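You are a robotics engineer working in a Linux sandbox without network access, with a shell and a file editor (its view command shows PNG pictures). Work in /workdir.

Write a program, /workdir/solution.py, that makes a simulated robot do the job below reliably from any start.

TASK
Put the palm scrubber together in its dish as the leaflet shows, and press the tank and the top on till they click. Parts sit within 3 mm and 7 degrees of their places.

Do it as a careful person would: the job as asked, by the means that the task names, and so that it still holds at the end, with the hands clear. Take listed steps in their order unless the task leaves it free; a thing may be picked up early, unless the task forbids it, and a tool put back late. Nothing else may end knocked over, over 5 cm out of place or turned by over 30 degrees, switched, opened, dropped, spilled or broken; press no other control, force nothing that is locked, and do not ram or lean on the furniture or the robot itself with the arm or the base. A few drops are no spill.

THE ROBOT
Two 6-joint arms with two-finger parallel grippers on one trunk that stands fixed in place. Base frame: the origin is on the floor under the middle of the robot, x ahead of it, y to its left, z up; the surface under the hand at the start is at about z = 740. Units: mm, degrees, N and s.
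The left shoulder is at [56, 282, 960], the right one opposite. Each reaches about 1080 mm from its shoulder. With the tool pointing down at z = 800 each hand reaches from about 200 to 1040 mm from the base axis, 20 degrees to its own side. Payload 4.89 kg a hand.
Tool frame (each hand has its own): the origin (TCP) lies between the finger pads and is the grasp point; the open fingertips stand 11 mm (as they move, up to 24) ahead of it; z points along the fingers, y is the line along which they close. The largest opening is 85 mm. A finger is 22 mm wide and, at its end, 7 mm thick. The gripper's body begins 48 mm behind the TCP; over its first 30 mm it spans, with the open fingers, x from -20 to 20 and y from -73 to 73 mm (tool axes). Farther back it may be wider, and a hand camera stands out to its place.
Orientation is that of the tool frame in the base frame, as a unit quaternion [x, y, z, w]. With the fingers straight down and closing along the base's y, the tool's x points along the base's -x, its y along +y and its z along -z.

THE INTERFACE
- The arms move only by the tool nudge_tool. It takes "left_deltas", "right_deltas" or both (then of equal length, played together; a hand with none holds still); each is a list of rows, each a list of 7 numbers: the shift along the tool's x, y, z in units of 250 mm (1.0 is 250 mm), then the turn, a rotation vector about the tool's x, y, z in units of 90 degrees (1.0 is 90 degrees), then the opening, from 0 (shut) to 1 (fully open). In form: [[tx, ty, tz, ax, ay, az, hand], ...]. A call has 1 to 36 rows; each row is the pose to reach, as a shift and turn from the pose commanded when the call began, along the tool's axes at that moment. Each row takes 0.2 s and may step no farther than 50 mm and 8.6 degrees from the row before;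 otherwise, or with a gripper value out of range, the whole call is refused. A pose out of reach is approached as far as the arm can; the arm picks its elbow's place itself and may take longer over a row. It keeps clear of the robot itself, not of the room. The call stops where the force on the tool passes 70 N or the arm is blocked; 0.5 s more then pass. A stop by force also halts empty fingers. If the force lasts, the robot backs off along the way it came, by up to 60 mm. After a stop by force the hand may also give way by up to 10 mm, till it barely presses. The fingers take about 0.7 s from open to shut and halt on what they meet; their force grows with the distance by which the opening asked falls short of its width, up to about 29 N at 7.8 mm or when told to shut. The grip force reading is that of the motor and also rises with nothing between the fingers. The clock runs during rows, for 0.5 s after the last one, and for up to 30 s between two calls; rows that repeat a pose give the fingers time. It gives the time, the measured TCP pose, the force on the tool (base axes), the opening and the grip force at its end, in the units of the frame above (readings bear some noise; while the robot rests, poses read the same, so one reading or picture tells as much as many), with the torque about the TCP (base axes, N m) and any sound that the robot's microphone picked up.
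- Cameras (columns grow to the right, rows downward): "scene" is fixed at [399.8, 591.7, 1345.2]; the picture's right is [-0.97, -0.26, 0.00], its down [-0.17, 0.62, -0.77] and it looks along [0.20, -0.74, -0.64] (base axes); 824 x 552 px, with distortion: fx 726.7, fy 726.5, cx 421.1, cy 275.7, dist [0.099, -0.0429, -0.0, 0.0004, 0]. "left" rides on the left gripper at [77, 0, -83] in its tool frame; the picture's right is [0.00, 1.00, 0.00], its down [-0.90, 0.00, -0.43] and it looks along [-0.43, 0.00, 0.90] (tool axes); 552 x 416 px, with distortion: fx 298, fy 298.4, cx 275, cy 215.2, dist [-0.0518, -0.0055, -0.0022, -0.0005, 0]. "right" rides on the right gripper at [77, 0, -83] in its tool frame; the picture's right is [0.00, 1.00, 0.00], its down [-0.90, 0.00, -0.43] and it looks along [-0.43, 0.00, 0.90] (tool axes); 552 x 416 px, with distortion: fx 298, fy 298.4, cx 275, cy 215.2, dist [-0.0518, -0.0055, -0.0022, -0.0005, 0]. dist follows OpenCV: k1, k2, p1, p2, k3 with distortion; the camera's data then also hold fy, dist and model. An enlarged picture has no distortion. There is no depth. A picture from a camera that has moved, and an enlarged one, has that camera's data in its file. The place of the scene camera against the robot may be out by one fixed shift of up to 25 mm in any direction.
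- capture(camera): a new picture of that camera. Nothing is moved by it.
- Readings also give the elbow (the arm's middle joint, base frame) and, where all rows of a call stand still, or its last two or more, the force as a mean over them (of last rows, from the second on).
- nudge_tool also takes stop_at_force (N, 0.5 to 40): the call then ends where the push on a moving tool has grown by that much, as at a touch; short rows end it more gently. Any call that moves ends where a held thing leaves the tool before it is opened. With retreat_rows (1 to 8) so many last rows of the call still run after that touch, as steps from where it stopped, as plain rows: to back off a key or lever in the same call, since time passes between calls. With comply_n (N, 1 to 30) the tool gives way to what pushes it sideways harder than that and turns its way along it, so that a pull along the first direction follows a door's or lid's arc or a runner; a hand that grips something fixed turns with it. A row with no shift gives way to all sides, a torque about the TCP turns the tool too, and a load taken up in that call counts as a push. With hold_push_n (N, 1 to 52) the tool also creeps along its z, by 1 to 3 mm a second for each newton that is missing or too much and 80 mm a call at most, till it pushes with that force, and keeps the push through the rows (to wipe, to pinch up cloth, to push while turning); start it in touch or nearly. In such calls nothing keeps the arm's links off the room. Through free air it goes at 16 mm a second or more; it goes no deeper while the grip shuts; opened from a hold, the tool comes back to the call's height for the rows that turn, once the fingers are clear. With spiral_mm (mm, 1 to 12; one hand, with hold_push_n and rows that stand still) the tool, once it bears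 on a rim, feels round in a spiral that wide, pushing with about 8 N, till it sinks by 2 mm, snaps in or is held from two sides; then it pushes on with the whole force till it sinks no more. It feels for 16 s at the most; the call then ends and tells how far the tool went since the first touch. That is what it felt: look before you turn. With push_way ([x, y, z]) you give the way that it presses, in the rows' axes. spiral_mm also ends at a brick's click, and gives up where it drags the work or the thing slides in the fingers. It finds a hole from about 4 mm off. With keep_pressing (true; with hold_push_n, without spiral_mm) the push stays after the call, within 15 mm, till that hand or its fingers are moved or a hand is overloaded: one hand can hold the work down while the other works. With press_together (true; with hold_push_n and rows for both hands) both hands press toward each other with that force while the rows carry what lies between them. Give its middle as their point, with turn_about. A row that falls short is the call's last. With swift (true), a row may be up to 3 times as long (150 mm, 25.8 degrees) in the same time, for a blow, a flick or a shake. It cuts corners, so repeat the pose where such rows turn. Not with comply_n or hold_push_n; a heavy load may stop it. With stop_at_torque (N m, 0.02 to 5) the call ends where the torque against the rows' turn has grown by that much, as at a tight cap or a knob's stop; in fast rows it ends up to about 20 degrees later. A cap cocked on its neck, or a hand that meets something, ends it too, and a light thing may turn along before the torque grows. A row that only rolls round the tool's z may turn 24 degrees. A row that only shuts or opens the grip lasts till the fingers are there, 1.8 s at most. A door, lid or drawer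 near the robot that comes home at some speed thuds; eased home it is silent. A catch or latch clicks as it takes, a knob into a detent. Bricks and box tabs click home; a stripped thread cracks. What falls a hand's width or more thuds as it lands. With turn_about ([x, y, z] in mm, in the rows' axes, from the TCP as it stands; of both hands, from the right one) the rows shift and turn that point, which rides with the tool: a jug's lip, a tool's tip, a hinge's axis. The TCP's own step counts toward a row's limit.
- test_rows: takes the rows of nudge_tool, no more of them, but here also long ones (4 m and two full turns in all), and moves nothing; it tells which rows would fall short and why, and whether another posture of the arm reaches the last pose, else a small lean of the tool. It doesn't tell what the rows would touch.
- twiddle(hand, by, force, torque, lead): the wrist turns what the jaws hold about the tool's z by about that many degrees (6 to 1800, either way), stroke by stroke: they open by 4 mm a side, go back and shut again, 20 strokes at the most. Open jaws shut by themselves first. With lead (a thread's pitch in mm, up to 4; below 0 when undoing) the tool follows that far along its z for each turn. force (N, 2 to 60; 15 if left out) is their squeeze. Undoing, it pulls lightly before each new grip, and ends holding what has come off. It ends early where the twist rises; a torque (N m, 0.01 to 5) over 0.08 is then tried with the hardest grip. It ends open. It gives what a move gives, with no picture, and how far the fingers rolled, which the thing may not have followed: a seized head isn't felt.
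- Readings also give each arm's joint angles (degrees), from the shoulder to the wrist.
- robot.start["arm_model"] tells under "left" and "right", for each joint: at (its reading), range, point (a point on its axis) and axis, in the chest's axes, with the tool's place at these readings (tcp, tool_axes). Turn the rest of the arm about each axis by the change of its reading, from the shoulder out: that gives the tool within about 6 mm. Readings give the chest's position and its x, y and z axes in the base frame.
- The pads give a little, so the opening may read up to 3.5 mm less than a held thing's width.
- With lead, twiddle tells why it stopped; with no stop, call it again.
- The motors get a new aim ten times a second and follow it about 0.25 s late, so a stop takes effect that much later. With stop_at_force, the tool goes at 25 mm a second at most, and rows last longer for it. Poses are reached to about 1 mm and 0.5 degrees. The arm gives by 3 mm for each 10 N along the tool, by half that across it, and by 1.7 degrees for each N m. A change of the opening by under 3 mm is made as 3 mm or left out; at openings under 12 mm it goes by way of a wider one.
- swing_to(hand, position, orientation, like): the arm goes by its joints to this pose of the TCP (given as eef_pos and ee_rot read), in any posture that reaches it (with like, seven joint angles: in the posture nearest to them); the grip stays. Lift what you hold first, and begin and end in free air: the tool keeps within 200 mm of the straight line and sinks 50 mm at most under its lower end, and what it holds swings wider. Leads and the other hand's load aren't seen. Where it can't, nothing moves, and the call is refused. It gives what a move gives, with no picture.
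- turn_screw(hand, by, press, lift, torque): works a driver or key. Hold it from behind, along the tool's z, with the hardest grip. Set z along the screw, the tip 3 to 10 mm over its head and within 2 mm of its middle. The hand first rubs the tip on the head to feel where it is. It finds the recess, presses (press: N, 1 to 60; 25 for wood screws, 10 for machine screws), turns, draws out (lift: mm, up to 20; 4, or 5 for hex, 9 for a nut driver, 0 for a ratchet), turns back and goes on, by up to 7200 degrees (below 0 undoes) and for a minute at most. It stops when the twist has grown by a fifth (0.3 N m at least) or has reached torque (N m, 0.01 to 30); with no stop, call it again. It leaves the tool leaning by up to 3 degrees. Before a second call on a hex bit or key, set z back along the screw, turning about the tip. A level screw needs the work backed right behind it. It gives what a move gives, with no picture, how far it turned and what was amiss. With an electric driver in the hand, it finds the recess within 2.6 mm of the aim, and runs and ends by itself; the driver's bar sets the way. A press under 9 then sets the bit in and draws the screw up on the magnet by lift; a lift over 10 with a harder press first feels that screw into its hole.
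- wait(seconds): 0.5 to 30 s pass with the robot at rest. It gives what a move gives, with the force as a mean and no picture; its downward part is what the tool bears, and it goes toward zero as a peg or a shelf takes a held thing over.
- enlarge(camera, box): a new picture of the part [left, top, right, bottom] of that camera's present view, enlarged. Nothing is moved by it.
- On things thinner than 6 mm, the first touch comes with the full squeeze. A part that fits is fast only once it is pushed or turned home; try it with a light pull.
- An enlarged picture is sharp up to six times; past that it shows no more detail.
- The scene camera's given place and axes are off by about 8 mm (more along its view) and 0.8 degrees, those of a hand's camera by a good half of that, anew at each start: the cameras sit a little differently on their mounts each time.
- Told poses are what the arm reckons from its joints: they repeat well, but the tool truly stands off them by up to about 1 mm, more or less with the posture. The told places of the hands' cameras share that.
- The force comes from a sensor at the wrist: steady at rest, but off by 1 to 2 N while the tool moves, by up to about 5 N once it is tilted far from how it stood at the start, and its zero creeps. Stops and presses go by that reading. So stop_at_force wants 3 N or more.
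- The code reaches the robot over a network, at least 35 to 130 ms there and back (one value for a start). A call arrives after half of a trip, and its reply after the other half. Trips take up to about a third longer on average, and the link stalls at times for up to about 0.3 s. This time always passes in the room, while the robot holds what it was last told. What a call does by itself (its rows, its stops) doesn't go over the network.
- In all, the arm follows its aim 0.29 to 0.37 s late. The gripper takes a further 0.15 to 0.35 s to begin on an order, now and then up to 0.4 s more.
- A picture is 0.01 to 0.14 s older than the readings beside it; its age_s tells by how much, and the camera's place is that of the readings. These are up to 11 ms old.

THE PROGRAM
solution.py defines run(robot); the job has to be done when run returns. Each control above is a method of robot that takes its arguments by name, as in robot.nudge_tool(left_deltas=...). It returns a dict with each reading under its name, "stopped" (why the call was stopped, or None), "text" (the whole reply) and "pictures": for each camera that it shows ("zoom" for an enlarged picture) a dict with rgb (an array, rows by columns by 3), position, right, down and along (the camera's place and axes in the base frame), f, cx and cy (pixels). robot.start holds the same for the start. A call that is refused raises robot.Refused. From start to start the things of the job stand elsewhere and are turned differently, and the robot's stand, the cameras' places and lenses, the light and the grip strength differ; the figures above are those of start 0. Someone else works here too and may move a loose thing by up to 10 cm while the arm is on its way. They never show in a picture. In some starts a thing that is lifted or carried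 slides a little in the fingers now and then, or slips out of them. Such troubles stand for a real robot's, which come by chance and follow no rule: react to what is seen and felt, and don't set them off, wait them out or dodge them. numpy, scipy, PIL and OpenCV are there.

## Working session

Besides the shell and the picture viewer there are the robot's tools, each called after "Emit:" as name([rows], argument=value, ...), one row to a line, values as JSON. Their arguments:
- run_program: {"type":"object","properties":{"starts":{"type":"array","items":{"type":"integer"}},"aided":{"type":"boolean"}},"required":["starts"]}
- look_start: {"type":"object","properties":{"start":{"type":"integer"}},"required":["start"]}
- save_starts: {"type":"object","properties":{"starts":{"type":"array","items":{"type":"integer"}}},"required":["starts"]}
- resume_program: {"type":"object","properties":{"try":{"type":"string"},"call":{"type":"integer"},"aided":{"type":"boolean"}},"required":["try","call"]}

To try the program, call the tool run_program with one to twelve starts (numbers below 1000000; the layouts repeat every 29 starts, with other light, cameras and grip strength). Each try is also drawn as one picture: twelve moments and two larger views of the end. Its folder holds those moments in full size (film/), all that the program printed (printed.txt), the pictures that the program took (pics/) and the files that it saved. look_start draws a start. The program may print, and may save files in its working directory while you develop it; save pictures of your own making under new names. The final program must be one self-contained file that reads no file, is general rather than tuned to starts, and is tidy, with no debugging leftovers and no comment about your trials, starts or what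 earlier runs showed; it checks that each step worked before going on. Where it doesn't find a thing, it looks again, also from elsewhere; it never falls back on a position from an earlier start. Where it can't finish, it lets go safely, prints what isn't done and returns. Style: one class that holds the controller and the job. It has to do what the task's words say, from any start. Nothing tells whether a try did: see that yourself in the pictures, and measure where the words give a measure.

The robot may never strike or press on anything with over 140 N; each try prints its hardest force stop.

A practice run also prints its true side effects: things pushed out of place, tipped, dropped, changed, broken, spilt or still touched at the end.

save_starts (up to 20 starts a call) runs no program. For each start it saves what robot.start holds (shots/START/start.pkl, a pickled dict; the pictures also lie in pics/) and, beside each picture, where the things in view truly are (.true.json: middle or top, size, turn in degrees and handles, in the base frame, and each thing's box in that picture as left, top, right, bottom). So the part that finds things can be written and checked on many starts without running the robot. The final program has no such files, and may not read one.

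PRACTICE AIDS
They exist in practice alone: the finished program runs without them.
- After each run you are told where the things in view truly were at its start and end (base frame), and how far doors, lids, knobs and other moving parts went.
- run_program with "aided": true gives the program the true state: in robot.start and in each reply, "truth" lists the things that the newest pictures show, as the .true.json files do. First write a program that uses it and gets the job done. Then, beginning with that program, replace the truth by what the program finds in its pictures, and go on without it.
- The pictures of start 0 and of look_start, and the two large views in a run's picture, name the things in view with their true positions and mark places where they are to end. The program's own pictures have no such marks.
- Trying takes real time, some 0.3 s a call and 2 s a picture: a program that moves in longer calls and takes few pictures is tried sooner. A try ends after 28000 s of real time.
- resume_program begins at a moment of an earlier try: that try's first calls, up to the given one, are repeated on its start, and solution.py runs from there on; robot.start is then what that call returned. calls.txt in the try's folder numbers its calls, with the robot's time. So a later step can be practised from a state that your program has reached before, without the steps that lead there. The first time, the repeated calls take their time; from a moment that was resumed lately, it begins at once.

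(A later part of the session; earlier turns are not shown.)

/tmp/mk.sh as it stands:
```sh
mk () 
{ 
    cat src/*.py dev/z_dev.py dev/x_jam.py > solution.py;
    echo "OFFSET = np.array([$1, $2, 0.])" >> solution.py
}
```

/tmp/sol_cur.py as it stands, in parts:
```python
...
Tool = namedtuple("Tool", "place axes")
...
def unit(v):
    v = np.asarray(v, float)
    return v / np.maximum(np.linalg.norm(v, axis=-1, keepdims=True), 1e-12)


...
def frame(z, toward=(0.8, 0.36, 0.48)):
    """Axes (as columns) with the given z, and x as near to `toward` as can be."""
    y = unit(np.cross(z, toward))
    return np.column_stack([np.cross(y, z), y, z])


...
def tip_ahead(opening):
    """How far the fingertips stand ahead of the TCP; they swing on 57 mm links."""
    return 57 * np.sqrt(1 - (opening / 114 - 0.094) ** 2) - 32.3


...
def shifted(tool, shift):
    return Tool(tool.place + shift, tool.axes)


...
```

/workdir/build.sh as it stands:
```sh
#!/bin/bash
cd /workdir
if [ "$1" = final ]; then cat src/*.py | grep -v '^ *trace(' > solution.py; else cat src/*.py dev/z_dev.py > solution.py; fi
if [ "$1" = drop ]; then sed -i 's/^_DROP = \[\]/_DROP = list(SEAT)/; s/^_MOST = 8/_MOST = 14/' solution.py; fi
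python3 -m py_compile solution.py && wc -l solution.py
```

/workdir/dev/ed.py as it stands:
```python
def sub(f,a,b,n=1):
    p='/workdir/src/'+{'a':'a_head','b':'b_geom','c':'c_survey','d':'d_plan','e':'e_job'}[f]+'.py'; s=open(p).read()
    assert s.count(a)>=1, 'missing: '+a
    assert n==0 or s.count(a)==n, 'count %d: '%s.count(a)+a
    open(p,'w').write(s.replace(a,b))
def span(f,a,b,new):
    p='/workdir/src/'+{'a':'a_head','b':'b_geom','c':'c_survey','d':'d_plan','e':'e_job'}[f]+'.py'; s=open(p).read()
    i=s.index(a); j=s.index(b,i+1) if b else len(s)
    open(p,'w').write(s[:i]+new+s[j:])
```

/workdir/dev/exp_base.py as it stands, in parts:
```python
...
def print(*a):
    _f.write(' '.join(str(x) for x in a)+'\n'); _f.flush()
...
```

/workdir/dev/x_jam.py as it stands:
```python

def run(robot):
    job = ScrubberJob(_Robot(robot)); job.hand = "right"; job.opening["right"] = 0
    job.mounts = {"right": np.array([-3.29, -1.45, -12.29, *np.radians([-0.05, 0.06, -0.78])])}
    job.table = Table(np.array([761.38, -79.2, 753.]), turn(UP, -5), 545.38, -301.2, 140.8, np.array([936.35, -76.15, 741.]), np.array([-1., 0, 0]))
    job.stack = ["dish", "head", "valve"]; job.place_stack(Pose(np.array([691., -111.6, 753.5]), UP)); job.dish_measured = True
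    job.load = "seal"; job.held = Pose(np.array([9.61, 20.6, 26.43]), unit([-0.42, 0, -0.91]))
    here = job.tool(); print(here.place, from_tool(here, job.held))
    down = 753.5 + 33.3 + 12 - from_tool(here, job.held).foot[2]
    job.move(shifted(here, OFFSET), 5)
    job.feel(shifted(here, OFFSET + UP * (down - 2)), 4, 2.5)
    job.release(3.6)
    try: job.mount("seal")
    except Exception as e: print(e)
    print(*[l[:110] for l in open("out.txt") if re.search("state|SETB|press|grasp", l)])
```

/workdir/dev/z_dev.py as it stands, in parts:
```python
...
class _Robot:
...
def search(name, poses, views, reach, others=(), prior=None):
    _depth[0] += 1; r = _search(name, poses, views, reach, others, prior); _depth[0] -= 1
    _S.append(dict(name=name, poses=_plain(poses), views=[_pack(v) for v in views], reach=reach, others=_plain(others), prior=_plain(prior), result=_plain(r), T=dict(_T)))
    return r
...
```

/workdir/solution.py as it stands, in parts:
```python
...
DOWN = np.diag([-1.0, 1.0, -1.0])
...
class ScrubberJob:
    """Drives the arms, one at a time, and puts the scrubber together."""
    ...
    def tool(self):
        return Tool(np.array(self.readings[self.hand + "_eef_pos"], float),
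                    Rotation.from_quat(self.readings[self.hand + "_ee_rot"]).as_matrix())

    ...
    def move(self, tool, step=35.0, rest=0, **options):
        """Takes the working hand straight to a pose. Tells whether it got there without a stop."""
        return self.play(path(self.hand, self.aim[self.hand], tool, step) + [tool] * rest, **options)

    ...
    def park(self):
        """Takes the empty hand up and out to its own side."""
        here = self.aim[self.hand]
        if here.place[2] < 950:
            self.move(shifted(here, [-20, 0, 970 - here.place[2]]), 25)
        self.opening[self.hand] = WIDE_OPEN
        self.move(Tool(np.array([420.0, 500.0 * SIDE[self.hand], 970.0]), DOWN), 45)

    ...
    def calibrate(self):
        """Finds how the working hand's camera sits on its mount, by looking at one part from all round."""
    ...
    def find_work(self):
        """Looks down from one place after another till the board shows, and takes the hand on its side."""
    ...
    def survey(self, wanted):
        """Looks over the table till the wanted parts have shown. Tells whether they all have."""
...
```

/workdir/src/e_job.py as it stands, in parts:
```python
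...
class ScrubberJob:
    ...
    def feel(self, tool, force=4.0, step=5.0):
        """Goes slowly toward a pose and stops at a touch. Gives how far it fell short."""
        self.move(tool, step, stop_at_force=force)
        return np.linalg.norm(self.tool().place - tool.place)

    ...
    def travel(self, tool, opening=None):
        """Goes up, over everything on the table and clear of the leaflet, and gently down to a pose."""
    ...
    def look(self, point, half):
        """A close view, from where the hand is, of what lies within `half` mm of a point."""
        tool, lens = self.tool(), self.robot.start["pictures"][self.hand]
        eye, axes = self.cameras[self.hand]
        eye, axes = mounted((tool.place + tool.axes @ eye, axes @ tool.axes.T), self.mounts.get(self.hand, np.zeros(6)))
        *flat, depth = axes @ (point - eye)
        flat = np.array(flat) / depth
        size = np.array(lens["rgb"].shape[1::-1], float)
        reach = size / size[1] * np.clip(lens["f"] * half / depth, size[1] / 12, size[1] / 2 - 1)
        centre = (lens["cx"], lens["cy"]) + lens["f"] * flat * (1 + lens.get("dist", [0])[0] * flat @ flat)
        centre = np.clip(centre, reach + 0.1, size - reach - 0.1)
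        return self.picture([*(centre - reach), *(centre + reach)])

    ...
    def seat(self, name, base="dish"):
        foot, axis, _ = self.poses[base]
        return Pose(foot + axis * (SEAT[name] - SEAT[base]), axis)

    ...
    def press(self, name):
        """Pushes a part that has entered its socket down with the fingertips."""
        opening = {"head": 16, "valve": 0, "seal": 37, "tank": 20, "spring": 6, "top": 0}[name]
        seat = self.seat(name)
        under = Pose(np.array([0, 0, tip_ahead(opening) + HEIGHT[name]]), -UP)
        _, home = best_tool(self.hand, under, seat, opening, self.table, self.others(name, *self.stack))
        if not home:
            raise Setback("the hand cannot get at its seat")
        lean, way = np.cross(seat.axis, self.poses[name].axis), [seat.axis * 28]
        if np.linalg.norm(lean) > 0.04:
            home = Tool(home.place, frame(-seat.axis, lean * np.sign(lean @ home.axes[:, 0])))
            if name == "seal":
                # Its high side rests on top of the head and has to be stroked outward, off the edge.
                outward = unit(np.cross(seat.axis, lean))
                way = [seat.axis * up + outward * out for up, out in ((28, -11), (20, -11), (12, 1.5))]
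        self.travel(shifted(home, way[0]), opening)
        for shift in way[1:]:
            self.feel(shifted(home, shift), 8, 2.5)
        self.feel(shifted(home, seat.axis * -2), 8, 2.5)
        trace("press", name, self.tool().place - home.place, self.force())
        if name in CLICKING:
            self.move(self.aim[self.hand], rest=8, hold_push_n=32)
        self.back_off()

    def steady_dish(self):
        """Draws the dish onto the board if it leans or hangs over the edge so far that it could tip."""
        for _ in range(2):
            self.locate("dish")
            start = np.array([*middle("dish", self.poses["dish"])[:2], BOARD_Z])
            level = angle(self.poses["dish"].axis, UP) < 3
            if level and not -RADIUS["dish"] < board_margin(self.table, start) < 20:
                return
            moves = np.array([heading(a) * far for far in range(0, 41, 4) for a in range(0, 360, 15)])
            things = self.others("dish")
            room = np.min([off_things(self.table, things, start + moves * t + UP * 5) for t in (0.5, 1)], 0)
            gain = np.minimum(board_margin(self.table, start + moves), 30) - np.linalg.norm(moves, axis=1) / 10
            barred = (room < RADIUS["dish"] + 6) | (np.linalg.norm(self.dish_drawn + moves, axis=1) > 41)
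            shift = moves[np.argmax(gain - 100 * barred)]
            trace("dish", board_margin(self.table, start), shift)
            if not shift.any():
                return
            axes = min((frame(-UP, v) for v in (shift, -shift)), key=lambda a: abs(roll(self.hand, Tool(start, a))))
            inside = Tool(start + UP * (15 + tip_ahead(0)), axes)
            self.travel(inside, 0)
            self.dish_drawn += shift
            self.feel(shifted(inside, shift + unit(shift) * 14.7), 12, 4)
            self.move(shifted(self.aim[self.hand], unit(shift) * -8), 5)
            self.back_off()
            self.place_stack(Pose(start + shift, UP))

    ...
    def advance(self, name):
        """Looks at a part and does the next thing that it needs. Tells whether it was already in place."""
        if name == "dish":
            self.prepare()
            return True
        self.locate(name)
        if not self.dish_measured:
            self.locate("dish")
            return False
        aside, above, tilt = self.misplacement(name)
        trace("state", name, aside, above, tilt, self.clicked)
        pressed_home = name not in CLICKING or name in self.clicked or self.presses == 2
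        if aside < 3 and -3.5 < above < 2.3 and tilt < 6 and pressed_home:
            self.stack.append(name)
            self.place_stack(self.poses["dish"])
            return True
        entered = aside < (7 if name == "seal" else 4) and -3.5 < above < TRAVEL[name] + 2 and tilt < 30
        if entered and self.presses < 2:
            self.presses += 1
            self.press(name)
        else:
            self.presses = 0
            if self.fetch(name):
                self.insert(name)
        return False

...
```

Emit:
resume_program(try="058_start256", call=127, aided=true)

```text
start 256: the program ran to its end; ended at 340 s after 90 calls; force stops 0; side effects: none; picture: runs/064_start256/film.png
truly, at the start (base frame, mm): scrubber dish middle [691.0, -110.0, 764.0], turned 25.0 degrees; bristle head middle [794.0, 61.0, 773.0], turned -130.0 degrees; soap valve middle [809.0, -107.0, 764.0], turned -30.0 degrees; tank seal middle [700.0, 90.0, 756.0], turned -147.0 degrees; pump spring middle [779.0, -256.0, 763.0], turned 45.0 degrees; soap tank middle [845.0, -42.0, 779.0], turned 119.0 degrees; pump top middle [641.0, -212.0, 764.0], turned 148.0 degrees; tray divider middle [725.0, -317.0, 766.0], turned 0.0 degrees; cloth tray middle [755.0, -480.0, 760.0], turned -90.0 degrees; striped glass cloth middle [647.0, 255.0, 750.0], its own corners [[751.0, 356.0, 745.0], [590.0, 382.0, 741.0], [554.0, 141.0, 741.0], [742.0, 142.0, 743.0]], 55% lying open; lemon curd jar middle [635.0, -710.0, 766.0], turned -90.0 degrees
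truly, at the end (base frame, mm): scrubber dish middle [691.0, -110.0, 764.0], turned 25.0 degrees; bristle head middle [692.0, -110.0, 779.0], turned -145.0 degrees; soap valve middle [692.0, -110.0, 797.0], turned -32.0 degrees; tank seal middle [685.0, -114.0, 798.0], turned -160.0 degrees; pump spring middle [779.0, -256.0, 763.0], turned 45.0 degrees; soap tank middle [845.0, -42.0, 779.0], turned 119.0 degrees; pump top middle [640.0, -212.0, 764.0], turned 148.0 degrees; small grey board middle [761.0, -79.0, 747.0], turned -95.0 degrees; tray divider middle [725.0, -317.0, 766.0], turned 0.0 degrees; scrubber leaflet middle [1028.0, -86.0, 874.0], turned -89.0 degrees; striped glass cloth middle [647.0, 255.0, 750.0], its own corners [[751.0, 356.0, 745.0], [590.0, 382.0, 741.0], [554.0, 141.0, 741.0], [742.0, 142.0, 743.0]], 55% lying open; checked tea towel middle [857.0, 252.0, 754.0], its own corners [[904.0, 288.0, 748.0], [801.0, 364.0, 726.0], [754.0, 135.0, 748.0], [967.0, 158.0, 741.0]], 37% lying open
[ 694.6 -131.5  842.4] Pose(foot=array([ 691.64, -111.11,  814.28]), axis=array([0., 0., 1.]), spin=0.0)
Setback with the seal: the fingers cannot get at it.
Setback with the seal: the fingers cannot get at it.
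Setback with the seal: the fingers cannot get at it.
Setback with the seal: the fingers cannot get at it.
Setback with the seal: the fingers cannot get at it.
Setback with the seal: the fingers cannot get at it.
seal: the fingers cannot get at it
  214 c8 s8 state seal 6.52 8.49 25.79 set()
   224 c12 s8 press seal [0.31 0.3  0.75] [0.1 0.2 6.3]
   230 c17 s17 state seal 6.64 8.61 25.98 set()
   240 c21 s17 press seal [0.33 0.17 0.39] [0.5 0.5 4.6]
   245 c26 s26 state seal 6.36 8.31 25.09 set()
   245 c26 s26 SETBACK seal the fingers cannot get at it
   252 c31 s35 state seal 6.39 8.35 25.36 set()
   262 c35 s35 press seal [0.58 0.03 1.48] [-0.4 -0.2  7.5]
   268 c40 s44 state seal 6.72 8.86 26.10 set()
   277 c44 s44 press seal [0.03 0.15 0.01] [-0.4 -0.3  4.5]
   283 c49 s53 state seal 6.69 8.04 25.43 set()
   283 c49 s53 SETBACK seal the fingers cannot get at it
   289 c54 s62 state seal 6.73 8.12 25.31 set()
   299 c58 s62 press seal [ 0.06 -0.02  1.01] [-1.  -0.4  7.7]
   305 c63 s71 state seal 6.89 8.37 25.85 set()
   314 c67 s71 press seal [ 0.63 -0.16  1.  ] [-1.1 -0.4  6.6]
   320 c72 s80 state seal 7.29 8.23 25.90 set()
   320 c72 s80 SETBACK seal the fingers cannot get at it
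   327 c77 s89 state seal 7.53 8.56 26.85 set()
   327 c77 s89 SETBACK seal the fingers cannot get at it
   333 c82 s98 state seal 7.57 8.58 26.88 set()
   333 c82 s98 SETBACK seal the fingers cannot get at it
   340 c87 s107 state seal 7.43 8.60 26.66 set()
   340 c87 s107 SETBACK seal the fingers cannot get at it
```

```bash
cd /workdir; python3 - <<'E'
exec(open('dev/ed.py').read())
span('e','''        lean, way = np.cross(seat.axis''','''        self.feel(shifted(home, seat.axis * -2), 8, 2.5)''','''        lean = np.cross(seat.axis, self.poses[name].axis)
        cocked = np.linalg.norm(lean) > 0.04
        if cocked:
            home = Tool(home.place, frame(-seat.axis, lean * np.sign(lean @ home.axes[:, 0])))
        if cocked and name == "seal":
            self.centre_seal(home, unit(np.cross(seat.axis, lean)), opening)
        else:
            self.travel(shifted(home, seat.axis * 28), opening)
''')
sub('e','''    def steady_dish(self):''','''    def centre_seal(self, home, high_side, opening):
        """Shoves a cocked seal's low side against the head, then strokes its high side outward off the head's top."""
        up = -home.axes[:, 2]
        astride = shifted(home, up * (tip_ahead(76) - tip_ahead(opening) - 4))
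        self.travel(astride, 76)
        self.feel(shifted(astride, high_side * 13), 4, 2.5)
        self.travel(shifted(home, up * 20 - high_side * 11), opening)
        self.feel(shifted(home, up * 11.5 + high_side * 2), 8, 2.5)

    def steady_dish(self):''')
sub('e','aside < (7 if name == "seal" else 4)','aside < (12 if name == "seal" else 4)')
sub('e','TRAVEL[name] + 2 and tilt < 30','TRAVEL[name] + 2 and tilt < 33')
E
. /tmp/mk.sh; mk -5 -2
```

```text
(no output)
```

Emit:
resume_program(try="058_start256", call=127, aided=true)

```text
start 256: the program ran to its end; ended at 288 s after 54 calls; force stops 0; side effects: none; picture: runs/065_start256/film.png
truly, at the start (base frame, mm): scrubber dish middle [691.0, -110.0, 764.0], turned 25.0 degrees; bristle head middle [794.0, 61.0, 773.0], turned -130.0 degrees; soap valve middle [809.0, -107.0, 764.0], turned -30.0 degrees; tank seal middle [700.0, 90.0, 756.0], turned -147.0 degrees; pump spring middle [779.0, -256.0, 763.0], turned 45.0 degrees; soap tank middle [845.0, -42.0, 779.0], turned 119.0 degrees; pump top middle [641.0, -212.0, 764.0], turned 148.0 degrees; tray divider middle [725.0, -317.0, 766.0], turned 0.0 degrees; cloth tray middle [755.0, -480.0, 760.0], turned -90.0 degrees; striped glass cloth middle [647.0, 255.0, 750.0], its own corners [[751.0, 356.0, 745.0], [590.0, 382.0, 741.0], [554.0, 141.0, 741.0], [742.0, 142.0, 743.0]], 55% lying open; lemon curd jar middle [635.0, -710.0, 766.0], turned -90.0 degrees
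truly, at the end (base frame, mm): scrubber dish middle [691.0, -110.0, 764.0], turned 25.0 degrees; bristle head middle [692.0, -110.0, 779.0], turned -146.0 degrees; soap valve middle [692.0, -109.0, 797.0], turned -33.0 degrees; tank seal middle [692.0, -109.0, 789.0], turned -158.0 degrees; pump spring middle [779.0, -256.0, 763.0], turned 45.0 degrees; soap tank middle [845.0, -42.0, 779.0], turned 119.0 degrees; pump top middle [640.0, -212.0, 764.0], turned 148.0 degrees; small grey board middle [761.0, -79.0, 747.0], turned -95.0 degrees; tray divider middle [725.0, -317.0, 766.0], turned 0.0 degrees; scrubber leaflet middle [1028.0, -86.0, 874.0], turned -89.0 degrees; striped glass cloth middle [647.0, 255.0, 750.0], its own corners [[751.0, 356.0, 745.0], [590.0, 382.0, 741.0], [554.0, 141.0, 741.0], [742.0, 142.0, 743.0]], 55% lying open; checked tea towel middle [857.0, 252.0, 754.0], its own corners [[904.0, 288.0, 748.0], [801.0, 364.0, 726.0], [754.0, 135.0, 748.0], [967.0, 158.0, 741.0]], 37% lying open
[ 694.6 -131.5  842.4] Pose(foot=array([ 691.64, -111.11,  814.28]), axis=array([0., 0., 1.]), spin=0.0)
Setback with the seal: the fingers cannot get at it.
  214 c8 s8 state seal 6.28 8.50 24.08 set()
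   232 c16 s8 press seal [0.72 0.48 1.45] [0.  0.1 1.7]
   238 c21 s17 state seal 5.43 8.63 24.59 set()
   255 c29 s17 press seal [ 1.8   0.44 11.66] [-0.6  0.   1.2]
   261 c34 s26 state seal 1.47 8.20 21.47 set()
   261 c34 s26 SETBACK seal the fingers cannot get at it
   267 c39 s35 state seal 1.40 8.11 20.95 set()
   282 c46 s35 press seal [ 0.18  0.39 -0.97] [ 1.2 -1.2  2.6]
   288 c51 s44 state seal 1.24 0.08 1.42 set()
```

```bash
cd /workdir; sed -i 's/tip_ahead(opening) - 4))/tip_ahead(opening) - 5))/' src/e_job.py; grep -n "astride" src/e_job.py; . /tmp/mk.sh; mk 6 -4
```

```text
566:        astride = shifted(home, up * (tip_ahead(76) - tip_ahead(opening) - 5))
567:        self.travel(astride, 76)
568:        self.feel(shifted(astride, high_side * 13), 4, 2.5)
```

Emit:
resume_program(try="058_start256", call=127, aided=true)

```text
start 256: the program ran to its end; ended at 255 s after 36 calls; force stops 0; side effects: none; picture: runs/066_start256/film.png
truly, at the start (base frame, mm): scrubber dish middle [691.0, -110.0, 764.0], turned 25.0 degrees; bristle head middle [794.0, 61.0, 773.0], turned -130.0 degrees; soap valve middle [809.0, -107.0, 764.0], turned -30.0 degrees; tank seal middle [700.0, 90.0, 756.0], turned -147.0 degrees; pump spring middle [779.0, -256.0, 763.0], turned 45.0 degrees; soap tank middle [845.0, -42.0, 779.0], turned 119.0 degrees; pump top middle [641.0, -212.0, 764.0], turned 148.0 degrees; tray divider middle [725.0, -317.0, 766.0], turned 0.0 degrees; cloth tray middle [755.0, -480.0, 760.0], turned -90.0 degrees; striped glass cloth middle [647.0, 255.0, 750.0], its own corners [[751.0, 356.0, 745.0], [590.0, 382.0, 741.0], [554.0, 141.0, 741.0], [742.0, 142.0, 743.0]], 55% lying open; lemon curd jar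 middle [635.0, -710.0, 766.0], turned -90.0 degrees
truly, at the end (base frame, mm): scrubber dish middle [691.0, -110.0, 764.0], turned 25.0 degrees; bristle head middle [691.0, -109.0, 779.0], turned -147.0 degrees; soap valve middle [691.0, -110.0, 797.0], turned -34.0 degrees; tank seal middle [690.0, -109.0, 789.0], turned -159.0 degrees; pump spring middle [779.0, -256.0, 763.0], turned 45.0 degrees; soap tank middle [845.0, -42.0, 779.0], turned 119.0 degrees; pump top middle [640.0, -212.0, 764.0], turned 148.0 degrees; small grey board middle [761.0, -79.0, 747.0], turned -95.0 degrees; tray divider middle [725.0, -317.0, 766.0], turned 0.0 degrees; scrubber leaflet middle [1028.0, -86.0, 874.0], turned -89.0 degrees; striped glass cloth middle [647.0, 255.0, 750.0], its own corners [[751.0, 356.0, 745.0], [590.0, 382.0, 741.0], [554.0, 141.0, 741.0], [742.0, 142.0, 743.0]], 55% lying open; checked tea towel middle [857.0, 252.0, 754.0], its own corners [[904.0, 288.0, 748.0], [801.0, 364.0, 726.0], [754.0, 135.0, 748.0], [967.0, 158.0, 741.0]], 37% lying open
[ 694.6 -131.5  842.4] Pose(foot=array([ 691.64, -111.11,  814.28]), axis=array([0., 0., 1.]), spin=0.0)
  214 c8 s8 state seal 8.41 8.64 25.93 set()
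   230 c16 s8 press seal [-0.87  0.28 11.73] [ 0.7 -1.2  1.3]
   235 c21 s17 state seal 2.49 8.51 22.18 set()
   250 c28 s17 press seal [-0.6   0.42 -0.89] [ 0.  -0.5  2.5]
   255 c33 s26 state seal 1.51 -0.34 0.54 set()
```

```bash
cd /workdir; . /tmp/mk.sh; mk -2 5
```

```text
(no output)
```

Emit:
resume_program(try="058_start256", call=127, aided=true)

```text
start 256: the program ran to its end; ended at 234 s after 23 calls; force stops 0; side effects: none; picture: runs/067_start256/film.png
truly, at the start (base frame, mm): scrubber dish middle [691.0, -110.0, 764.0], turned 25.0 degrees; bristle head middle [794.0, 61.0, 773.0], turned -130.0 degrees; soap valve middle [809.0, -107.0, 764.0], turned -30.0 degrees; tank seal middle [700.0, 90.0, 756.0], turned -147.0 degrees; pump spring middle [779.0, -256.0, 763.0], turned 45.0 degrees; soap tank middle [845.0, -42.0, 779.0], turned 119.0 degrees; pump top middle [641.0, -212.0, 764.0], turned 148.0 degrees; tray divider middle [725.0, -317.0, 766.0], turned 0.0 degrees; cloth tray middle [755.0, -480.0, 760.0], turned -90.0 degrees; striped glass cloth middle [647.0, 255.0, 750.0], its own corners [[751.0, 356.0, 745.0], [590.0, 382.0, 741.0], [554.0, 141.0, 741.0], [742.0, 142.0, 743.0]], 55% lying open; lemon curd jar middle [635.0, -710.0, 766.0], turned -90.0 degrees
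truly, at the end (base frame, mm): scrubber dish middle [691.0, -110.0, 764.0], turned 25.0 degrees; bristle head middle [692.0, -111.0, 779.0], turned -147.0 degrees; soap valve middle [692.0, -111.0, 797.0], turned -34.0 degrees; tank seal middle [692.0, -111.0, 789.0], turned -160.0 degrees; pump spring middle [779.0, -256.0, 763.0], turned 45.0 degrees; soap tank middle [845.0, -42.0, 779.0], turned 119.0 degrees; pump top middle [641.0, -212.0, 764.0], turned 148.0 degrees; small grey board middle [761.0, -79.0, 747.0], turned -95.0 degrees; tray divider middle [725.0, -317.0, 766.0], turned 0.0 degrees; scrubber leaflet middle [1028.0, -86.0, 874.0], turned -89.0 degrees; striped glass cloth middle [647.0, 255.0, 750.0], its own corners [[751.0, 356.0, 745.0], [590.0, 382.0, 741.0], [554.0, 141.0, 741.0], [742.0, 142.0, 743.0]], 55% lying open; checked tea towel middle [857.0, 252.0, 754.0], its own corners [[904.0, 288.0, 748.0], [801.0, 364.0, 726.0], [754.0, 135.0, 748.0], [967.0, 158.0, 741.0]], 37% lying open
[ 694.6 -131.5  842.4] Pose(foot=array([ 691.64, -111.11,  814.28]), axis=array([0., 0., 1.]), spin=0.0)
  213 c8 s8 state seal 3.68 8.44 21.17 set()
   228 c15 s8 press seal [ 0.48 -0.44  0.34] [ 0.6 -0.3  3.7]
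   234 c20 s17 state seal 1.35 -0.13 1.07 set()
```

```bash
cd /workdir; ./build.sh; cp -r src /tmp/src_v9
```

```text
1624 solution.py
```

Emit:
run_program(starts=[259,255,256], aided=true)

```text
start 259: the program ran to its end; ended at 376 s after 254 calls; force stops 0; side effects: none; picture: runs/068_start259/film.png
truly, at the start (base frame, mm): scrubber dish middle [619.0, -37.0, 764.0], turned 13.0 degrees; bristle head middle [657.0, 131.0, 773.0], turned -21.0 degrees; soap valve middle [763.0, 151.0, 764.0], turned 176.0 degrees; tank seal middle [721.0, -52.0, 756.0], turned 28.0 degrees; pump spring middle [671.0, -133.0, 763.0], turned 14.0 degrees; soap tank middle [774.0, -196.0, 779.0], turned -81.0 degrees; pump top middle [638.0, -204.0, 768.0], turned -59.0 degrees; tray divider middle [675.0, -267.0, 766.0], turned 0.0 degrees; striped glass cloth middle [598.0, 305.0, 750.0], its own corners [[701.0, 406.0, 745.0], [540.0, 432.0, 741.0], [504.0, 191.0, 741.0], [692.0, 191.0, 743.0]], 55% lying open; cloth tray middle [705.0, -430.0, 760.0], turned -90.0 degrees; small grey board middle [706.0, -31.0, 747.0], turned -92.0 degrees; checked tea towel middle [807.0, 301.0, 754.0], its own corners [[854.0, 337.0, 748.0], [751.0, 414.0, 726.0], [705.0, 185.0, 748.0], [917.0, 207.0, 741.0]], 37% lying open
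truly, at the end (base frame, mm): scrubber dish middle [640.0, -37.0, 764.0], turned 12.0 degrees; bristle head middle [641.0, -36.0, 779.0], turned -37.0 degrees; soap valve middle [641.0, -36.0, 797.0], turned -176.0 degrees; tank seal middle [641.0, -37.0, 789.0], turned 27.0 degrees; pump spring middle [642.0, -36.0, 845.0], turned 12.0 degrees; soap tank middle [641.0, -36.0, 819.0], turned -67.0 degrees; pump top middle [641.0, -36.0, 850.0], turned -107.0 degrees; lemon curd jar middle [585.0, -660.0, 766.0], turned -90.0 degrees; striped glass cloth middle [598.0, 305.0, 750.0], its own corners [[701.0, 406.0, 745.0], [540.0, 432.0, 741.0], [504.0, 191.0, 741.0], [692.0, 191.0, 743.0]], 55% lying open; plum jam jar middle [575.0, -755.0, 766.0], turned -90.0 degrees; cloth tray middle [705.0, -430.0, 760.0], turned -90.0 degrees; shortbread box middle [705.0, -660.0, 756.0], turned 3.0 degrees; tray divider middle [675.0, -267.0, 766.0], turned 0.0 degrees; fudge box middle [690.0, -750.0, 755.0], turned -4.0 degrees
Setback with the valve: it has slid in the fingers.
The scrubber is put together.

start 255: the program ran to its end; ended at 415 s after 273 calls; force stops 0; side effects: none; picture: runs/068_start255/film.png
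truly, at the start (base frame, mm): scrubber dish middle [648.0, 106.0, 764.0], turned -155.0 degrees; bristle head middle [768.0, 138.0, 773.0], turned 160.0 degrees; soap valve middle [658.0, -165.0, 764.0], turned 176.0 degrees; tank seal middle [596.0, -1.0, 754.0], turned -59.0 degrees; pump spring middle [714.0, -123.0, 763.0], turned 13.0 degrees; soap tank middle [835.0, -119.0, 766.0], turned -88.0 degrees; pump top middle [720.0, -202.0, 768.0], turned -113.0 degrees; striped glass cloth middle [598.0, 305.0, 750.0], its own corners [[701.0, 406.0, 745.0], [540.0, 432.0, 741.0], [504.0, 191.0, 741.0], [692.0, 191.0, 743.0]], 55% lying open; cloth tray middle [705.0, -430.0, 760.0], turned -90.0 degrees; tray divider middle [675.0, -267.0, 766.0], turned 0.0 degrees; checked tea towel middle [807.0, 301.0, 754.0], its own corners [[854.0, 337.0, 748.0], [751.0, 414.0, 726.0], [705.0, 185.0, 748.0], [917.0, 207.0, 741.0]], 37% lying open; shortbread box middle [705.0, -660.0, 756.0], turned 3.0 degrees; lemon curd jar middle [585.0, -660.0, 766.0], turned -90.0 degrees; small grey board middle [696.0, -27.0, 747.0], turned -89.0 degrees; fudge box middle [690.0, -750.0, 755.0], turned -4.0 degrees; plum jam jar middle [575.0, -755.0, 766.0], turned -90.0 degrees
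truly, at the end (base frame, mm): scrubber dish middle [649.0, 106.0, 764.0], turned -155.0 degrees; bristle head middle [650.0, 106.0, 779.0], turned 173.0 degrees; tank seal middle [650.0, 106.0, 789.0], turned -94.0 degrees; soap tank middle [650.0, 106.0, 819.0], turned 111.0 degrees; pump top middle [650.0, 106.0, 850.0], turned -138.0 degrees; lemon curd jar middle [585.0, -660.0, 766.0], turned -90.0 degrees; striped glass cloth middle [598.0, 305.0, 750.0], its own corners [[701.0, 406.0, 745.0], [540.0, 432.0, 741.0], [504.0, 191.0, 741.0], [692.0, 191.0, 743.0]], 55% lying open; plum jam jar middle [575.0, -755.0, 766.0], turned -90.0 degrees; cloth tray middle [705.0, -430.0, 760.0], turned -90.0 degrees; shortbread box middle [705.0, -660.0, 756.0], turned 3.0 degrees; tray divider middle [675.0, -267.0, 766.0], turned 0.0 degrees; fudge box middle [690.0, -750.0, 755.0], turned -4.0 degrees
Setback with the seal: it slipped out of the fingers.
The scrubber is put together.

start 256: the program ran to its end; ended at 405 s after 263 calls; force stops 0; side effects: none; picture: runs/068_start256/film.png
truly, at the start (base frame, mm): scrubber dish middle [691.0, -110.0, 764.0], turned 25.0 degrees; bristle head middle [794.0, 61.0, 773.0], turned -130.0 degrees; soap valve middle [809.0, -107.0, 764.0], turned -30.0 degrees; tank seal middle [700.0, 90.0, 756.0], turned -147.0 degrees; pump spring middle [779.0, -256.0, 763.0], turned 45.0 degrees; soap tank middle [845.0, -42.0, 779.0], turned 119.0 degrees; pump top middle [641.0, -212.0, 764.0], turned 148.0 degrees; tray divider middle [725.0, -317.0, 766.0], turned 0.0 degrees; cloth tray middle [755.0, -480.0, 760.0], turned -90.0 degrees; striped glass cloth middle [647.0, 255.0, 750.0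], its own corners [[751.0, 356.0, 745.0], [590.0, 382.0, 741.0], [554.0, 141.0, 741.0], [742.0, 142.0, 743.0]], 55% lying open; lemon curd jar middle [635.0, -710.0, 766.0], turned -90.0 degrees
truly, at the end (base frame, mm): scrubber dish middle [692.0, -110.0, 764.0], turned 25.0 degrees; bristle head middle [693.0, -110.0, 779.0], turned -145.0 degrees; tank seal middle [693.0, -109.0, 789.0], turned -155.0 degrees; pump spring middle [692.0, -110.0, 845.0], turned 46.0 degrees; soap tank middle [693.0, -110.0, 819.0], turned 119.0 degrees; pump top middle [693.0, -110.0, 850.0], turned 156.0 degrees; lemon curd jar middle [635.0, -710.0, 766.0], turned -90.0 degrees; striped glass cloth middle [647.0, 255.0, 750.0], its own corners [[751.0, 356.0, 745.0], [590.0, 382.0, 741.0], [554.0, 141.0, 741.0], [742.0, 142.0, 743.0]], 55% lying open; cloth tray middle [755.0, -480.0, 760.0], turned -90.0 degrees; tray divider middle [725.0, -317.0, 766.0], turned 0.0 degrees; plum jam jar middle [625.0, -805.0, 766.0], turned -90.0 degrees
Setback with the head: it has moved.
The scrubber is put together.
```

```bash
cd /workdir; for r in 259 255 256; do echo == $r; ./ev 068_start$r "calib|still|lower|SETB|press|heard" 150; done
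```

```text
== 259
 50 s29 calibration right dish [-0.62 -5.24 -1.84] [-0.51 -0.16 0.02] [0.91 1.51 3.29 0.89 1.71 1.38 2.62 1.9 ]
 96 s66 still there head 0.95 [ 0.29 -1.01 1.45]
 98 s67 still there head 0.90 [ 0.23 -0.83 1.74]
 111 s73 lower head offset [0. 0. 0.] at [0.1 0.05 0.57] short 0.57
 145 s90 calibration left dish [-0.95 1.96 0.98] [ 0.34 0.42 -0.02] [1.87 1.88 6.89 1.47 1.49 1.91 1.44 1.34]
 145 s90 calibration left dish [-0.78 1.79 0.91] [ 0.32 0.38 -0. ] [1.08 1.18 1.48 1.9 1.35 0.6 1.22]
 153 s94 still there valve 1.00 [-0.43 -0.44 1.58]
 155 s95 still there valve 1.00 [-0.35 -0.57 1.73]
 162 s101 SETBACK valve it has slid in the fingers
 184 s108 still there valve 1.00 [-0.33 -0.29 1.46]
 186 s109 still there valve 1.00 [-0.26 -0.2 1.45]
 196 s115 lower valve offset [0. 0. 0.] at [-0.06 0.27 4.92] short -0.16
 215 s129 still there seal 0.93 [-0.12 -0.66 1.6 ]
 216 s130 still there seal 0.83 [-0.11 -0.62 1.69]
 226 s136 lower seal offset [0. 0. 0.] at [ 0.47 0.07 11.01] short -0.39
 258 s150 still there tank 0.92 [-0.97 -1.49 1.45]
 261 s151 still there tank 0.94 [-1.07 -1.48 1.25]
 273 s157 lower tank offset [0. 0. 0.] at [0.38 0.01 0.85] short 0.85
 276 s157 > ['heard: snap']
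 300 s170 still there spring 0.97 [ 0.06 -0.68 1.2 ]
 302 s171 still there spring 0.89 [-0.13 -0.66 0.78]
 313 s177 lower spring offset [0. 0. 0.] at [ 0.7 -0.09 7.79] short 4.25
 316 s177 lower spring offset [1.4 0. 0. ] at [ 1.5 -0.29 3.69] short 0.15
 343 s191 still there top 0.95 [ 0.3 -0.45 0.58]
 345 s192 still there top 0.96 [ 0.52 -0.44 1.19]
 359 s198 lower top offset [0. 0. 0.] at [0.62 0.28 1.7 ] short 1.70
 361 s198 > ['heard: snap']
== 255
 44 s22 calibration right dish [-4.23 -1.75 -2.69] [ 0. -0.12 -0.52] [1.17 1. 0.92 0.25 0.22 1.22]
 92 s54 calibration left dish [2.25 4.91 6.86] [-0.27 0.48 -0.02] [1.16 1.16 1.51 0.38 0.83 0.82 0.9 0.78]
 100 s58 still there head 0.92 [-0.53 -0.01 0.92]
 102 s59 still there head 0.93 [-0.34 0.03 1.19]
 114 s65 lower head offset [0. 0. 0.] at [ 0.46 -0.02 0.35] short 0.35
 136 s78 still there valve 1.00 [-0.71 -0.01 1.26]
 138 s79 still there valve 0.99 [-0.56 0.14 1.34]
 150 s85 lower valve offset [0. 0. 0.] at [0.25 0.41 9.77] short 6.32
 154 s85 lower valve offset [1.4 0. 0. ] at [1.55 0.11 3.97] short 0.52
 172 s99 still there seal 0.98 [-0.08 0.76 -0.05]
 174 s100 still there seal 0.99 [-0.02 0.77 -0.13]
 177 s100 SETBACK seal it slipped out of the fingers
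 188 s104 still there seal 0.99 [-0.36 0.32 0.8 ]
 190 s105 still there seal 0.98 [-0.52 0.41 0.78]
 201 s111 lower seal offset [0. 0. 0.] at [ 0.05 0.34 11.48] short 0.08
 219 s124 still there tank 0.92 [-0.7 1.08 1.09]
 222 s125 still there tank 0.92 [-0.93 1.06 1.1 ]
 255 s132 still there tank 0.93 [-0.48 0.63 0.32]
 258 s133 still there tank 0.90 [-0.67 0.45 0.03]
 284 s140 still there tank 0.94 [-0.32 -0.35 1.4 ]
 287 s141 still there tank 0.94 [-0.41 0.05 1.46]
 299 s147 lower tank offset [0. 0. 0.] at [0.55 0.06 1.34] short 1.34
 302 s147 > ['heard: snap']
 327 s160 still there spring 0.96 [-0.29 1.12 1.3 ]
 329 s161 still there spring 0.91 [0.22 1.35 1.31]
 342 s167 lower spring offset [0. 0. 0.] at [-0.07 0.35 8.64] short 5.04
 346 s167 lower spring offset [1.4 0. 0. ] at [ 1.43 -0.65 8.14] short 4.54
 349 s167 lower spring offset [0.7 1.21 0. ] at [1.13 1.95 3.44] short -0.16
 377 s181 still there top 0.93 [-0.5 0.52 0.7 ]
 380 s182 still there top 0.97 [-0.64 0.33 1.3 ]
 395 s188 lower top offset [0. 0. 0.] at [0.18 0.18 1.55] short 1.55
 398 s188 > ['heard: snap']
== 256
 50 s31 calibration right dish [ -2.33 -0.87 -12.49] [ 0.09 -0.22 -0.62] [1.39 2.02 3.94 1.16 0.9 1.21 1.25 1.67]
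 92 s57 calibration left dish [ 0.92 -1.48 -8.58] [-0.07 0.18 0.05] [2.54 4.98 2. 1.86 1.87 2.23]
 92 s57 calibration left dish [ 0.42 -1.59 -6.43] [-0. 0.3 -0.13] [1.54 0.9 0.86 0.81 0.99]
 101 s61 still there head 0.01 [0. 0.01 0. ]
 101 s61 SETBACK head it has moved
 141 s87 still there head 0.90 [-0.59 -0.26 1.71]
 143 s88 still there head 0.80 [-0.58 -0.08 1.65]
 158 s94 lower head offset [0. 0. 0.] at [-0.08 0.27 1.24] short 1.24
 177 s107 still there valve 1.00 [-0.58 0.19 1.24]
 179 s108 still there valve 0.98 [-0.76 -0.09 0.85]
 189 s114 lower valve offset [0. 0. 0.] at [ 0.17 -0.05 4.98] short 0.24
 209 s128 still there seal 0.97 [-0.71 -0.1 1.11]
 211 s129 still there seal 0.91 [-0.84 -0.37 1.04]
 223 s135 lower seal offset [0. 0. 0.] at [ 0.46 0.19 11.46] short -0.06
 245 s144 press seal [ 0.35 0.72 -1.64] [0.3 0.1 2.4]
 260 s157 still there tank 0.91 [-1.4 0.15 1.63]
 263 s158 still there tank 0.90 [-1.51 0.1 1.81]
 276 s164 lower tank offset [0. 0. 0.] at [0.28 0.54 0.21] short 0.21
 278 s164 > ['heard: snap']
 304 s177 still there spring 0.91 [ 0.54 1.04 -0.19]
 306 s178 still there spring 0.87 [0.17 0.28 0.18]
 319 s184 lower spring offset [0. 0. 0.] at [0.68 0.21 3.7 ] short -0.08
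 348 s198 still there top 0.81 [-0.16 0.35 -1.17]
 351 s199 still there top 0.87 [-0.29 0.26 -1.07]
 364 s205 lower top offset [0. 0. 0.] at [0.21 0.3 6.46] short 6.46
 368 s205 lower top offset [1.4 0. 0. ] at [ 1.71 -0.2 7.56] short 7.55
 372 s205 lower top offset [0.7 1.21 0. ] at [1.11 0.5 6.36] short 6.36
 375 s205 lower top offset [-0.7 1.21 0. ] at [-0.79 1.4 7.56] short 7.56
 379 s205 lower top offset [-1.4 0. 0. ] at [-1.19 1. 10.06] short 10.06
 383 s205 lower top offset [-0.7 -1.21 0. ] at [-0.59 -1.7 9.46] short 9.46
 386 s205 lower top offset [ 0.7 -1.21 0. ] at [ 0.71 -0.8 0.56] short 0.56
 389 s205 > ['heard: snap']
```

```bash
cd /workdir; cat > dev/x_settle.py <<'E'

def run(robot):
    job = ScrubberJob(_Robot(robot)); job.find_work(); job.survey(["dish"])
    look = job.look
    def look2(point, half):
        p0 = job.tool(); t0 = job.readings["t"]
        a = look(point, half)
        job.readings = job.robot.wait(seconds=1.0)
        b = look(point, half)
        pa, pb = (search("dish", [job.poses["dish"]], [v], 28)[0] for v in (a, b))
        print("tool", job.tool().place - p0.place, "eye", b.eye - a.eye, "dish", pb.foot - pa.foot)
        return b
    job.look = look2
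    job.calibrate()
    print(*[l for l in open("out.txt") if "calib" in l])
E
cat src/*.py dev/z_dev.py dev/x_settle.py > solution.py
```

```text
(no output)
```

Emit:
run_program(starts=[259], aided=true)

```text
start 259: the program ran to its end; ended at 63 s after 48 calls; force stops 0; side effects: none; picture: runs/069_start259/film.png
truly, at the start (base frame, mm): scrubber dish middle [619.0, -37.0, 764.0], turned 13.0 degrees; bristle head middle [657.0, 131.0, 773.0], turned -21.0 degrees; soap valve middle [763.0, 151.0, 764.0], turned 176.0 degrees; tank seal middle [721.0, -52.0, 756.0], turned 28.0 degrees; pump spring middle [671.0, -133.0, 763.0], turned 14.0 degrees; soap tank middle [774.0, -196.0, 779.0], turned -81.0 degrees; pump top middle [638.0, -204.0, 768.0], turned -59.0 degrees; tray divider middle [675.0, -267.0, 766.0], turned 0.0 degrees; striped glass cloth middle [598.0, 305.0, 750.0], its own corners [[701.0, 406.0, 745.0], [540.0, 432.0, 741.0], [504.0, 191.0, 741.0], [692.0, 191.0, 743.0]], 55% lying open; cloth tray middle [705.0, -430.0, 760.0], turned -90.0 degrees; small grey board middle [706.0, -31.0, 747.0], turned -92.0 degrees; checked tea towel middle [807.0, 301.0, 754.0], its own corners [[854.0, 337.0, 748.0], [751.0, 414.0, 726.0], [705.0, 185.0, 748.0], [917.0, 207.0, 741.0]], 37% lying open
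truly, at the end (base frame, mm): scrubber dish middle [619.0, -37.0, 764.0], turned 13.0 degrees; bristle head middle [657.0, 131.0, 773.0], turned -21.0 degrees; soap valve middle [763.0, 151.0, 764.0], turned 176.0 degrees; tank seal middle [721.0, -52.0, 756.0], turned 28.0 degrees; pump spring middle [671.0, -133.0, 763.0], turned 14.0 degrees; soap tank middle [774.0, -196.0, 779.0], turned -81.0 degrees; pump top middle [638.0, -204.0, 768.0], turned -59.0 degrees; small grey board middle [706.0, -31.0, 747.0], turned -92.0 degrees; scrubber leaflet middle [930.0, -71.0, 874.0], turned -87.0 degrees; tray divider middle [675.0, -267.0, 766.0], turned 0.0 degrees; striped glass cloth middle [598.0, 305.0, 750.0], its own corners [[701.0, 406.0, 745.0], [540.0, 432.0, 741.0], [504.0, 191.0, 741.0], [692.0, 191.0, 743.0]], 55% lying open; checked tea towel middle [807.0, 301.0, 754.0], its own corners [[854.0, 337.0, 748.0], [751.0, 414.0, 726.0], [705.0, 185.0, 748.0], [917.0, 207.0, 741.0]], 37% lying open
tool [ 0.5 -0.2 -0.2] eye [ 0.1 -0.4  0. ] dish [-0.73 -0.66  0.09]
tool [ 0.2  0.5 -0.2] eye [ 0.1  1.  -0.3] dish [-0.17  0.63 -0.03]
tool [ 0.1 -0.1  1. ] eye [0.  0.  0.7] dish [-0.14 -0.05 -0.18]
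tool [-0.1  0.1  0.3] eye [-0.2  0.   0.1] dish [ 0.15 -0.16 -0.29]
tool [ 0.   0.1 -0.2] eye [-0.1  0.  -0.2] dish [ 0.58  0.38 -0.68]
tool [0.  0.  0.1] eye [0. 0. 0.] dish [ 0.04 -0.04 -0.13]
tool [-0.1  0.2  0.5] eye [-0.1  0.2  0.4] dish [-0.01 -0.07  0.06]
tool [0.1 0.  0.1] eye [ 0.   0.3 -0.1] dish [-0.36  0.23 -0.16]
   63 c48 s45 calibration right dish [ 1.16 -4.62 -1.11] [-0.42 -0.54 -0.09] [0.71 0.55 2.16 0.52 1.13 0.71 1.36 1.22]
```

```bash
cd /workdir; grep -h " lower " runs/0[3456]*/out.txt | grep "offset \[0. 0. 0.\]" | sed -E 's/.* lower ([a-z]+) .*at \[ *([^ ]+) +([^ ]+) +([^ ]+) *\].*/\1 \2 \3/' | awk '{n[$1]++; x[$1]+=$2; xx[$1]+=$2*$2; y[$1]+=$3; yy[$1]+=$3*$3} END{for(k in n) printf "%s n=%d x %.2f±%.2f y %.2f±%.2f\n",k,n[k],x[k]/n[k],sqrt(xx[k]/n[k]-(x[k]/n[k])^2),y[k]/n[k],sqrt(yy[k]/n[k]-(y[k]/n[k])^2)}'
cat > dev/x_settle.py <<'E'

def run(robot):
    job = ScrubberJob(_Robot(robot)); job.hand = "left"; job.park(); job.hand = "right"
    base = Tool(np.array([680., -60, 950]), DOWN)
    for d, step in (([0, 0, 0], 40), ([0, 150, 0], 40), ([45, 0, 0], 25), ([0, 0, -30], 15), ([0, 0, -36], 6), ([0, 0, -50], 2.5), ([100, -100, 0], 40), ([45, 0, 0], 25), ([0, 0, -30], 15), ([0, 0, -36], 6), ([0, 0, -50], 2.5)):
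        goal = shifted(base, d); job.move(goal, step); job.aim["right"] = goal
        out = [job.tool().place - goal.place]
        for k in range(3):
            job.readings = job.robot.wait(seconds=0.5); out.append(job.tool().place - goal.place)
        print(d, *out)
E
cat src/*.py dev/z_dev.py dev/x_settle.py > solution.py
```

```text
tank n=47 x 0.21±0.27 y 0.03±0.33
top n=47 x 0.29±0.25 y 0.05±0.26
spring n=49 x 0.11±0.32 y 0.04±0.25
seal n=48 x 0.17±0.29 y 0.08±0.30
valve n=50 x 0.16±0.23 y 0.03±0.24
head n=50 x 0.18±0.27 y 0.01±0.27
```

Emit:
run_program(starts=[259], aided=true)

```text
start 259: the program ran to its end; ended at 54 s after 45 calls; force stops 0; side effects: none; picture: runs/070_start259/film.png
truly, at the start (base frame, mm): scrubber dish middle [619.0, -37.0, 764.0], turned 13.0 degrees; bristle head middle [657.0, 131.0, 773.0], turned -21.0 degrees; soap valve middle [763.0, 151.0, 764.0], turned 176.0 degrees; tank seal middle [721.0, -52.0, 756.0], turned 28.0 degrees; pump spring middle [671.0, -133.0, 763.0], turned 14.0 degrees; soap tank middle [774.0, -196.0, 779.0], turned -81.0 degrees; pump top middle [638.0, -204.0, 768.0], turned -59.0 degrees; tray divider middle [675.0, -267.0, 766.0], turned 0.0 degrees; striped glass cloth middle [598.0, 305.0, 750.0], its own corners [[701.0, 406.0, 745.0], [540.0, 432.0, 741.0], [504.0, 191.0, 741.0], [692.0, 191.0, 743.0]], 55% lying open; cloth tray middle [705.0, -430.0, 760.0], turned -90.0 degrees; small grey board middle [706.0, -31.0, 747.0], turned -92.0 degrees; checked tea towel middle [807.0, 301.0, 754.0], its own corners [[854.0, 337.0, 748.0], [751.0, 414.0, 726.0], [705.0, 185.0, 748.0], [917.0, 207.0, 741.0]], 37% lying open
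truly, at the end (base frame, mm): scrubber dish middle [619.0, -37.0, 764.0], turned 13.0 degrees; bristle head middle [657.0, 131.0, 773.0], turned -21.0 degrees; soap valve middle [763.0, 151.0, 764.0], turned 176.0 degrees; tank seal middle [721.0, -52.0, 756.0], turned 28.0 degrees; pump spring middle [671.0, -133.0, 763.0], turned 14.0 degrees; soap tank middle [774.0, -196.0, 779.0], turned -81.0 degrees; pump top middle [638.0, -204.0, 768.0], turned -59.0 degrees; small grey board middle [706.0, -31.0, 747.0], turned -92.0 degrees; tray divider middle [675.0, -267.0, 766.0], turned 0.0 degrees; scrubber leaflet middle [930.0, -71.0, 874.0], turned -87.0 degrees; striped glass cloth middle [598.0, 305.0, 750.0], its own corners [[701.0, 406.0, 745.0], [540.0, 432.0, 741.0], [504.0, 191.0, 741.0], [692.0, 191.0, 743.0]], 55% lying open; cloth tray middle [705.0, -430.0, 760.0], turned -90.0 degrees; checked tea towel middle [807.0, 301.0, 754.0], its own corners [[854.0, 337.0, 748.0], [751.0, 414.0, 726.0], [705.0, 185.0, 748.0], [917.0, 207.0, 741.0]], 37% lying open
[0, 0, 0] [-0.5  0.7 -0.4] [-0.5  0.   0.1] [-0.5  0.   0.1] [-0.5  0.   0.1]
[0, 150, 0] [-0.6 -0.2  0. ] [-0.6  0.   0. ] [-0.6 -0.1  0. ] [-0.6 -0.1  0. ]
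[45, 0, 0] [-0.7  0.   0.3] [-0.8  0.2  0. ] [-0.8  0.2  0.1] [-0.8  0.2  0.1]
[0, 0, -30] [0.4 0.3 0.4] [0.4 0.2 0.3] [0.4 0.3 0.3] [0.4 0.2 0.3]
[0, 0, -36] [0.4 0.3 0.2] [0.5 0.2 0.3] [0.5 0.3 0.2] [0.5 0.3 0.3]
[0, 0, -50] [ 0.1  0.2 -0.2] [0.1 0.2 0. ] [0.1 0.2 0. ] [0.1 0.2 0. ]
[100, -100, 0] [0.1 0.3 1.2] [-0.1  0.3  0.7] [-0.1  0.1  0.4] [-0.1  0.1  0.5]
[45, 0, 0] [-0.7  0.3  0.4] [-0.6  0.1  0.4] [-0.6  0.1  0.4] [-0.6  0.1  0.4]
[0, 0, -30] [-0.3  0.   0.1] [-0.3  0.1  0.1] [-0.3  0.1  0.1] [-0.2  0.1  0.1]
[0, 0, -36] [-0.4  0.1 -0.3] [-0.3  0.1 -0.1] [-0.3  0.1 -0.2] [-0.3  0.1 -0.2]
[0, 0, -50] [-0.5  0.2  0.6] [-0.5  0.2  0.5] [-0.4  0.1  0.5] [-0.5  0.2  0.5]
```

```bash
cd /workdir; python3 - <<'E'
exec(open('dev/ed.py').read())
sub('e','''        """A close view, from where the hand is, of what lies within `half` mm of a point."""
''','''        """A close view, once the hand has come to rest, of what lies within `half` mm of a point."""
        self.readings = self.robot.wait(seconds=0.5)
''')
E
./build.sh
```

```text
1625 solution.py
```

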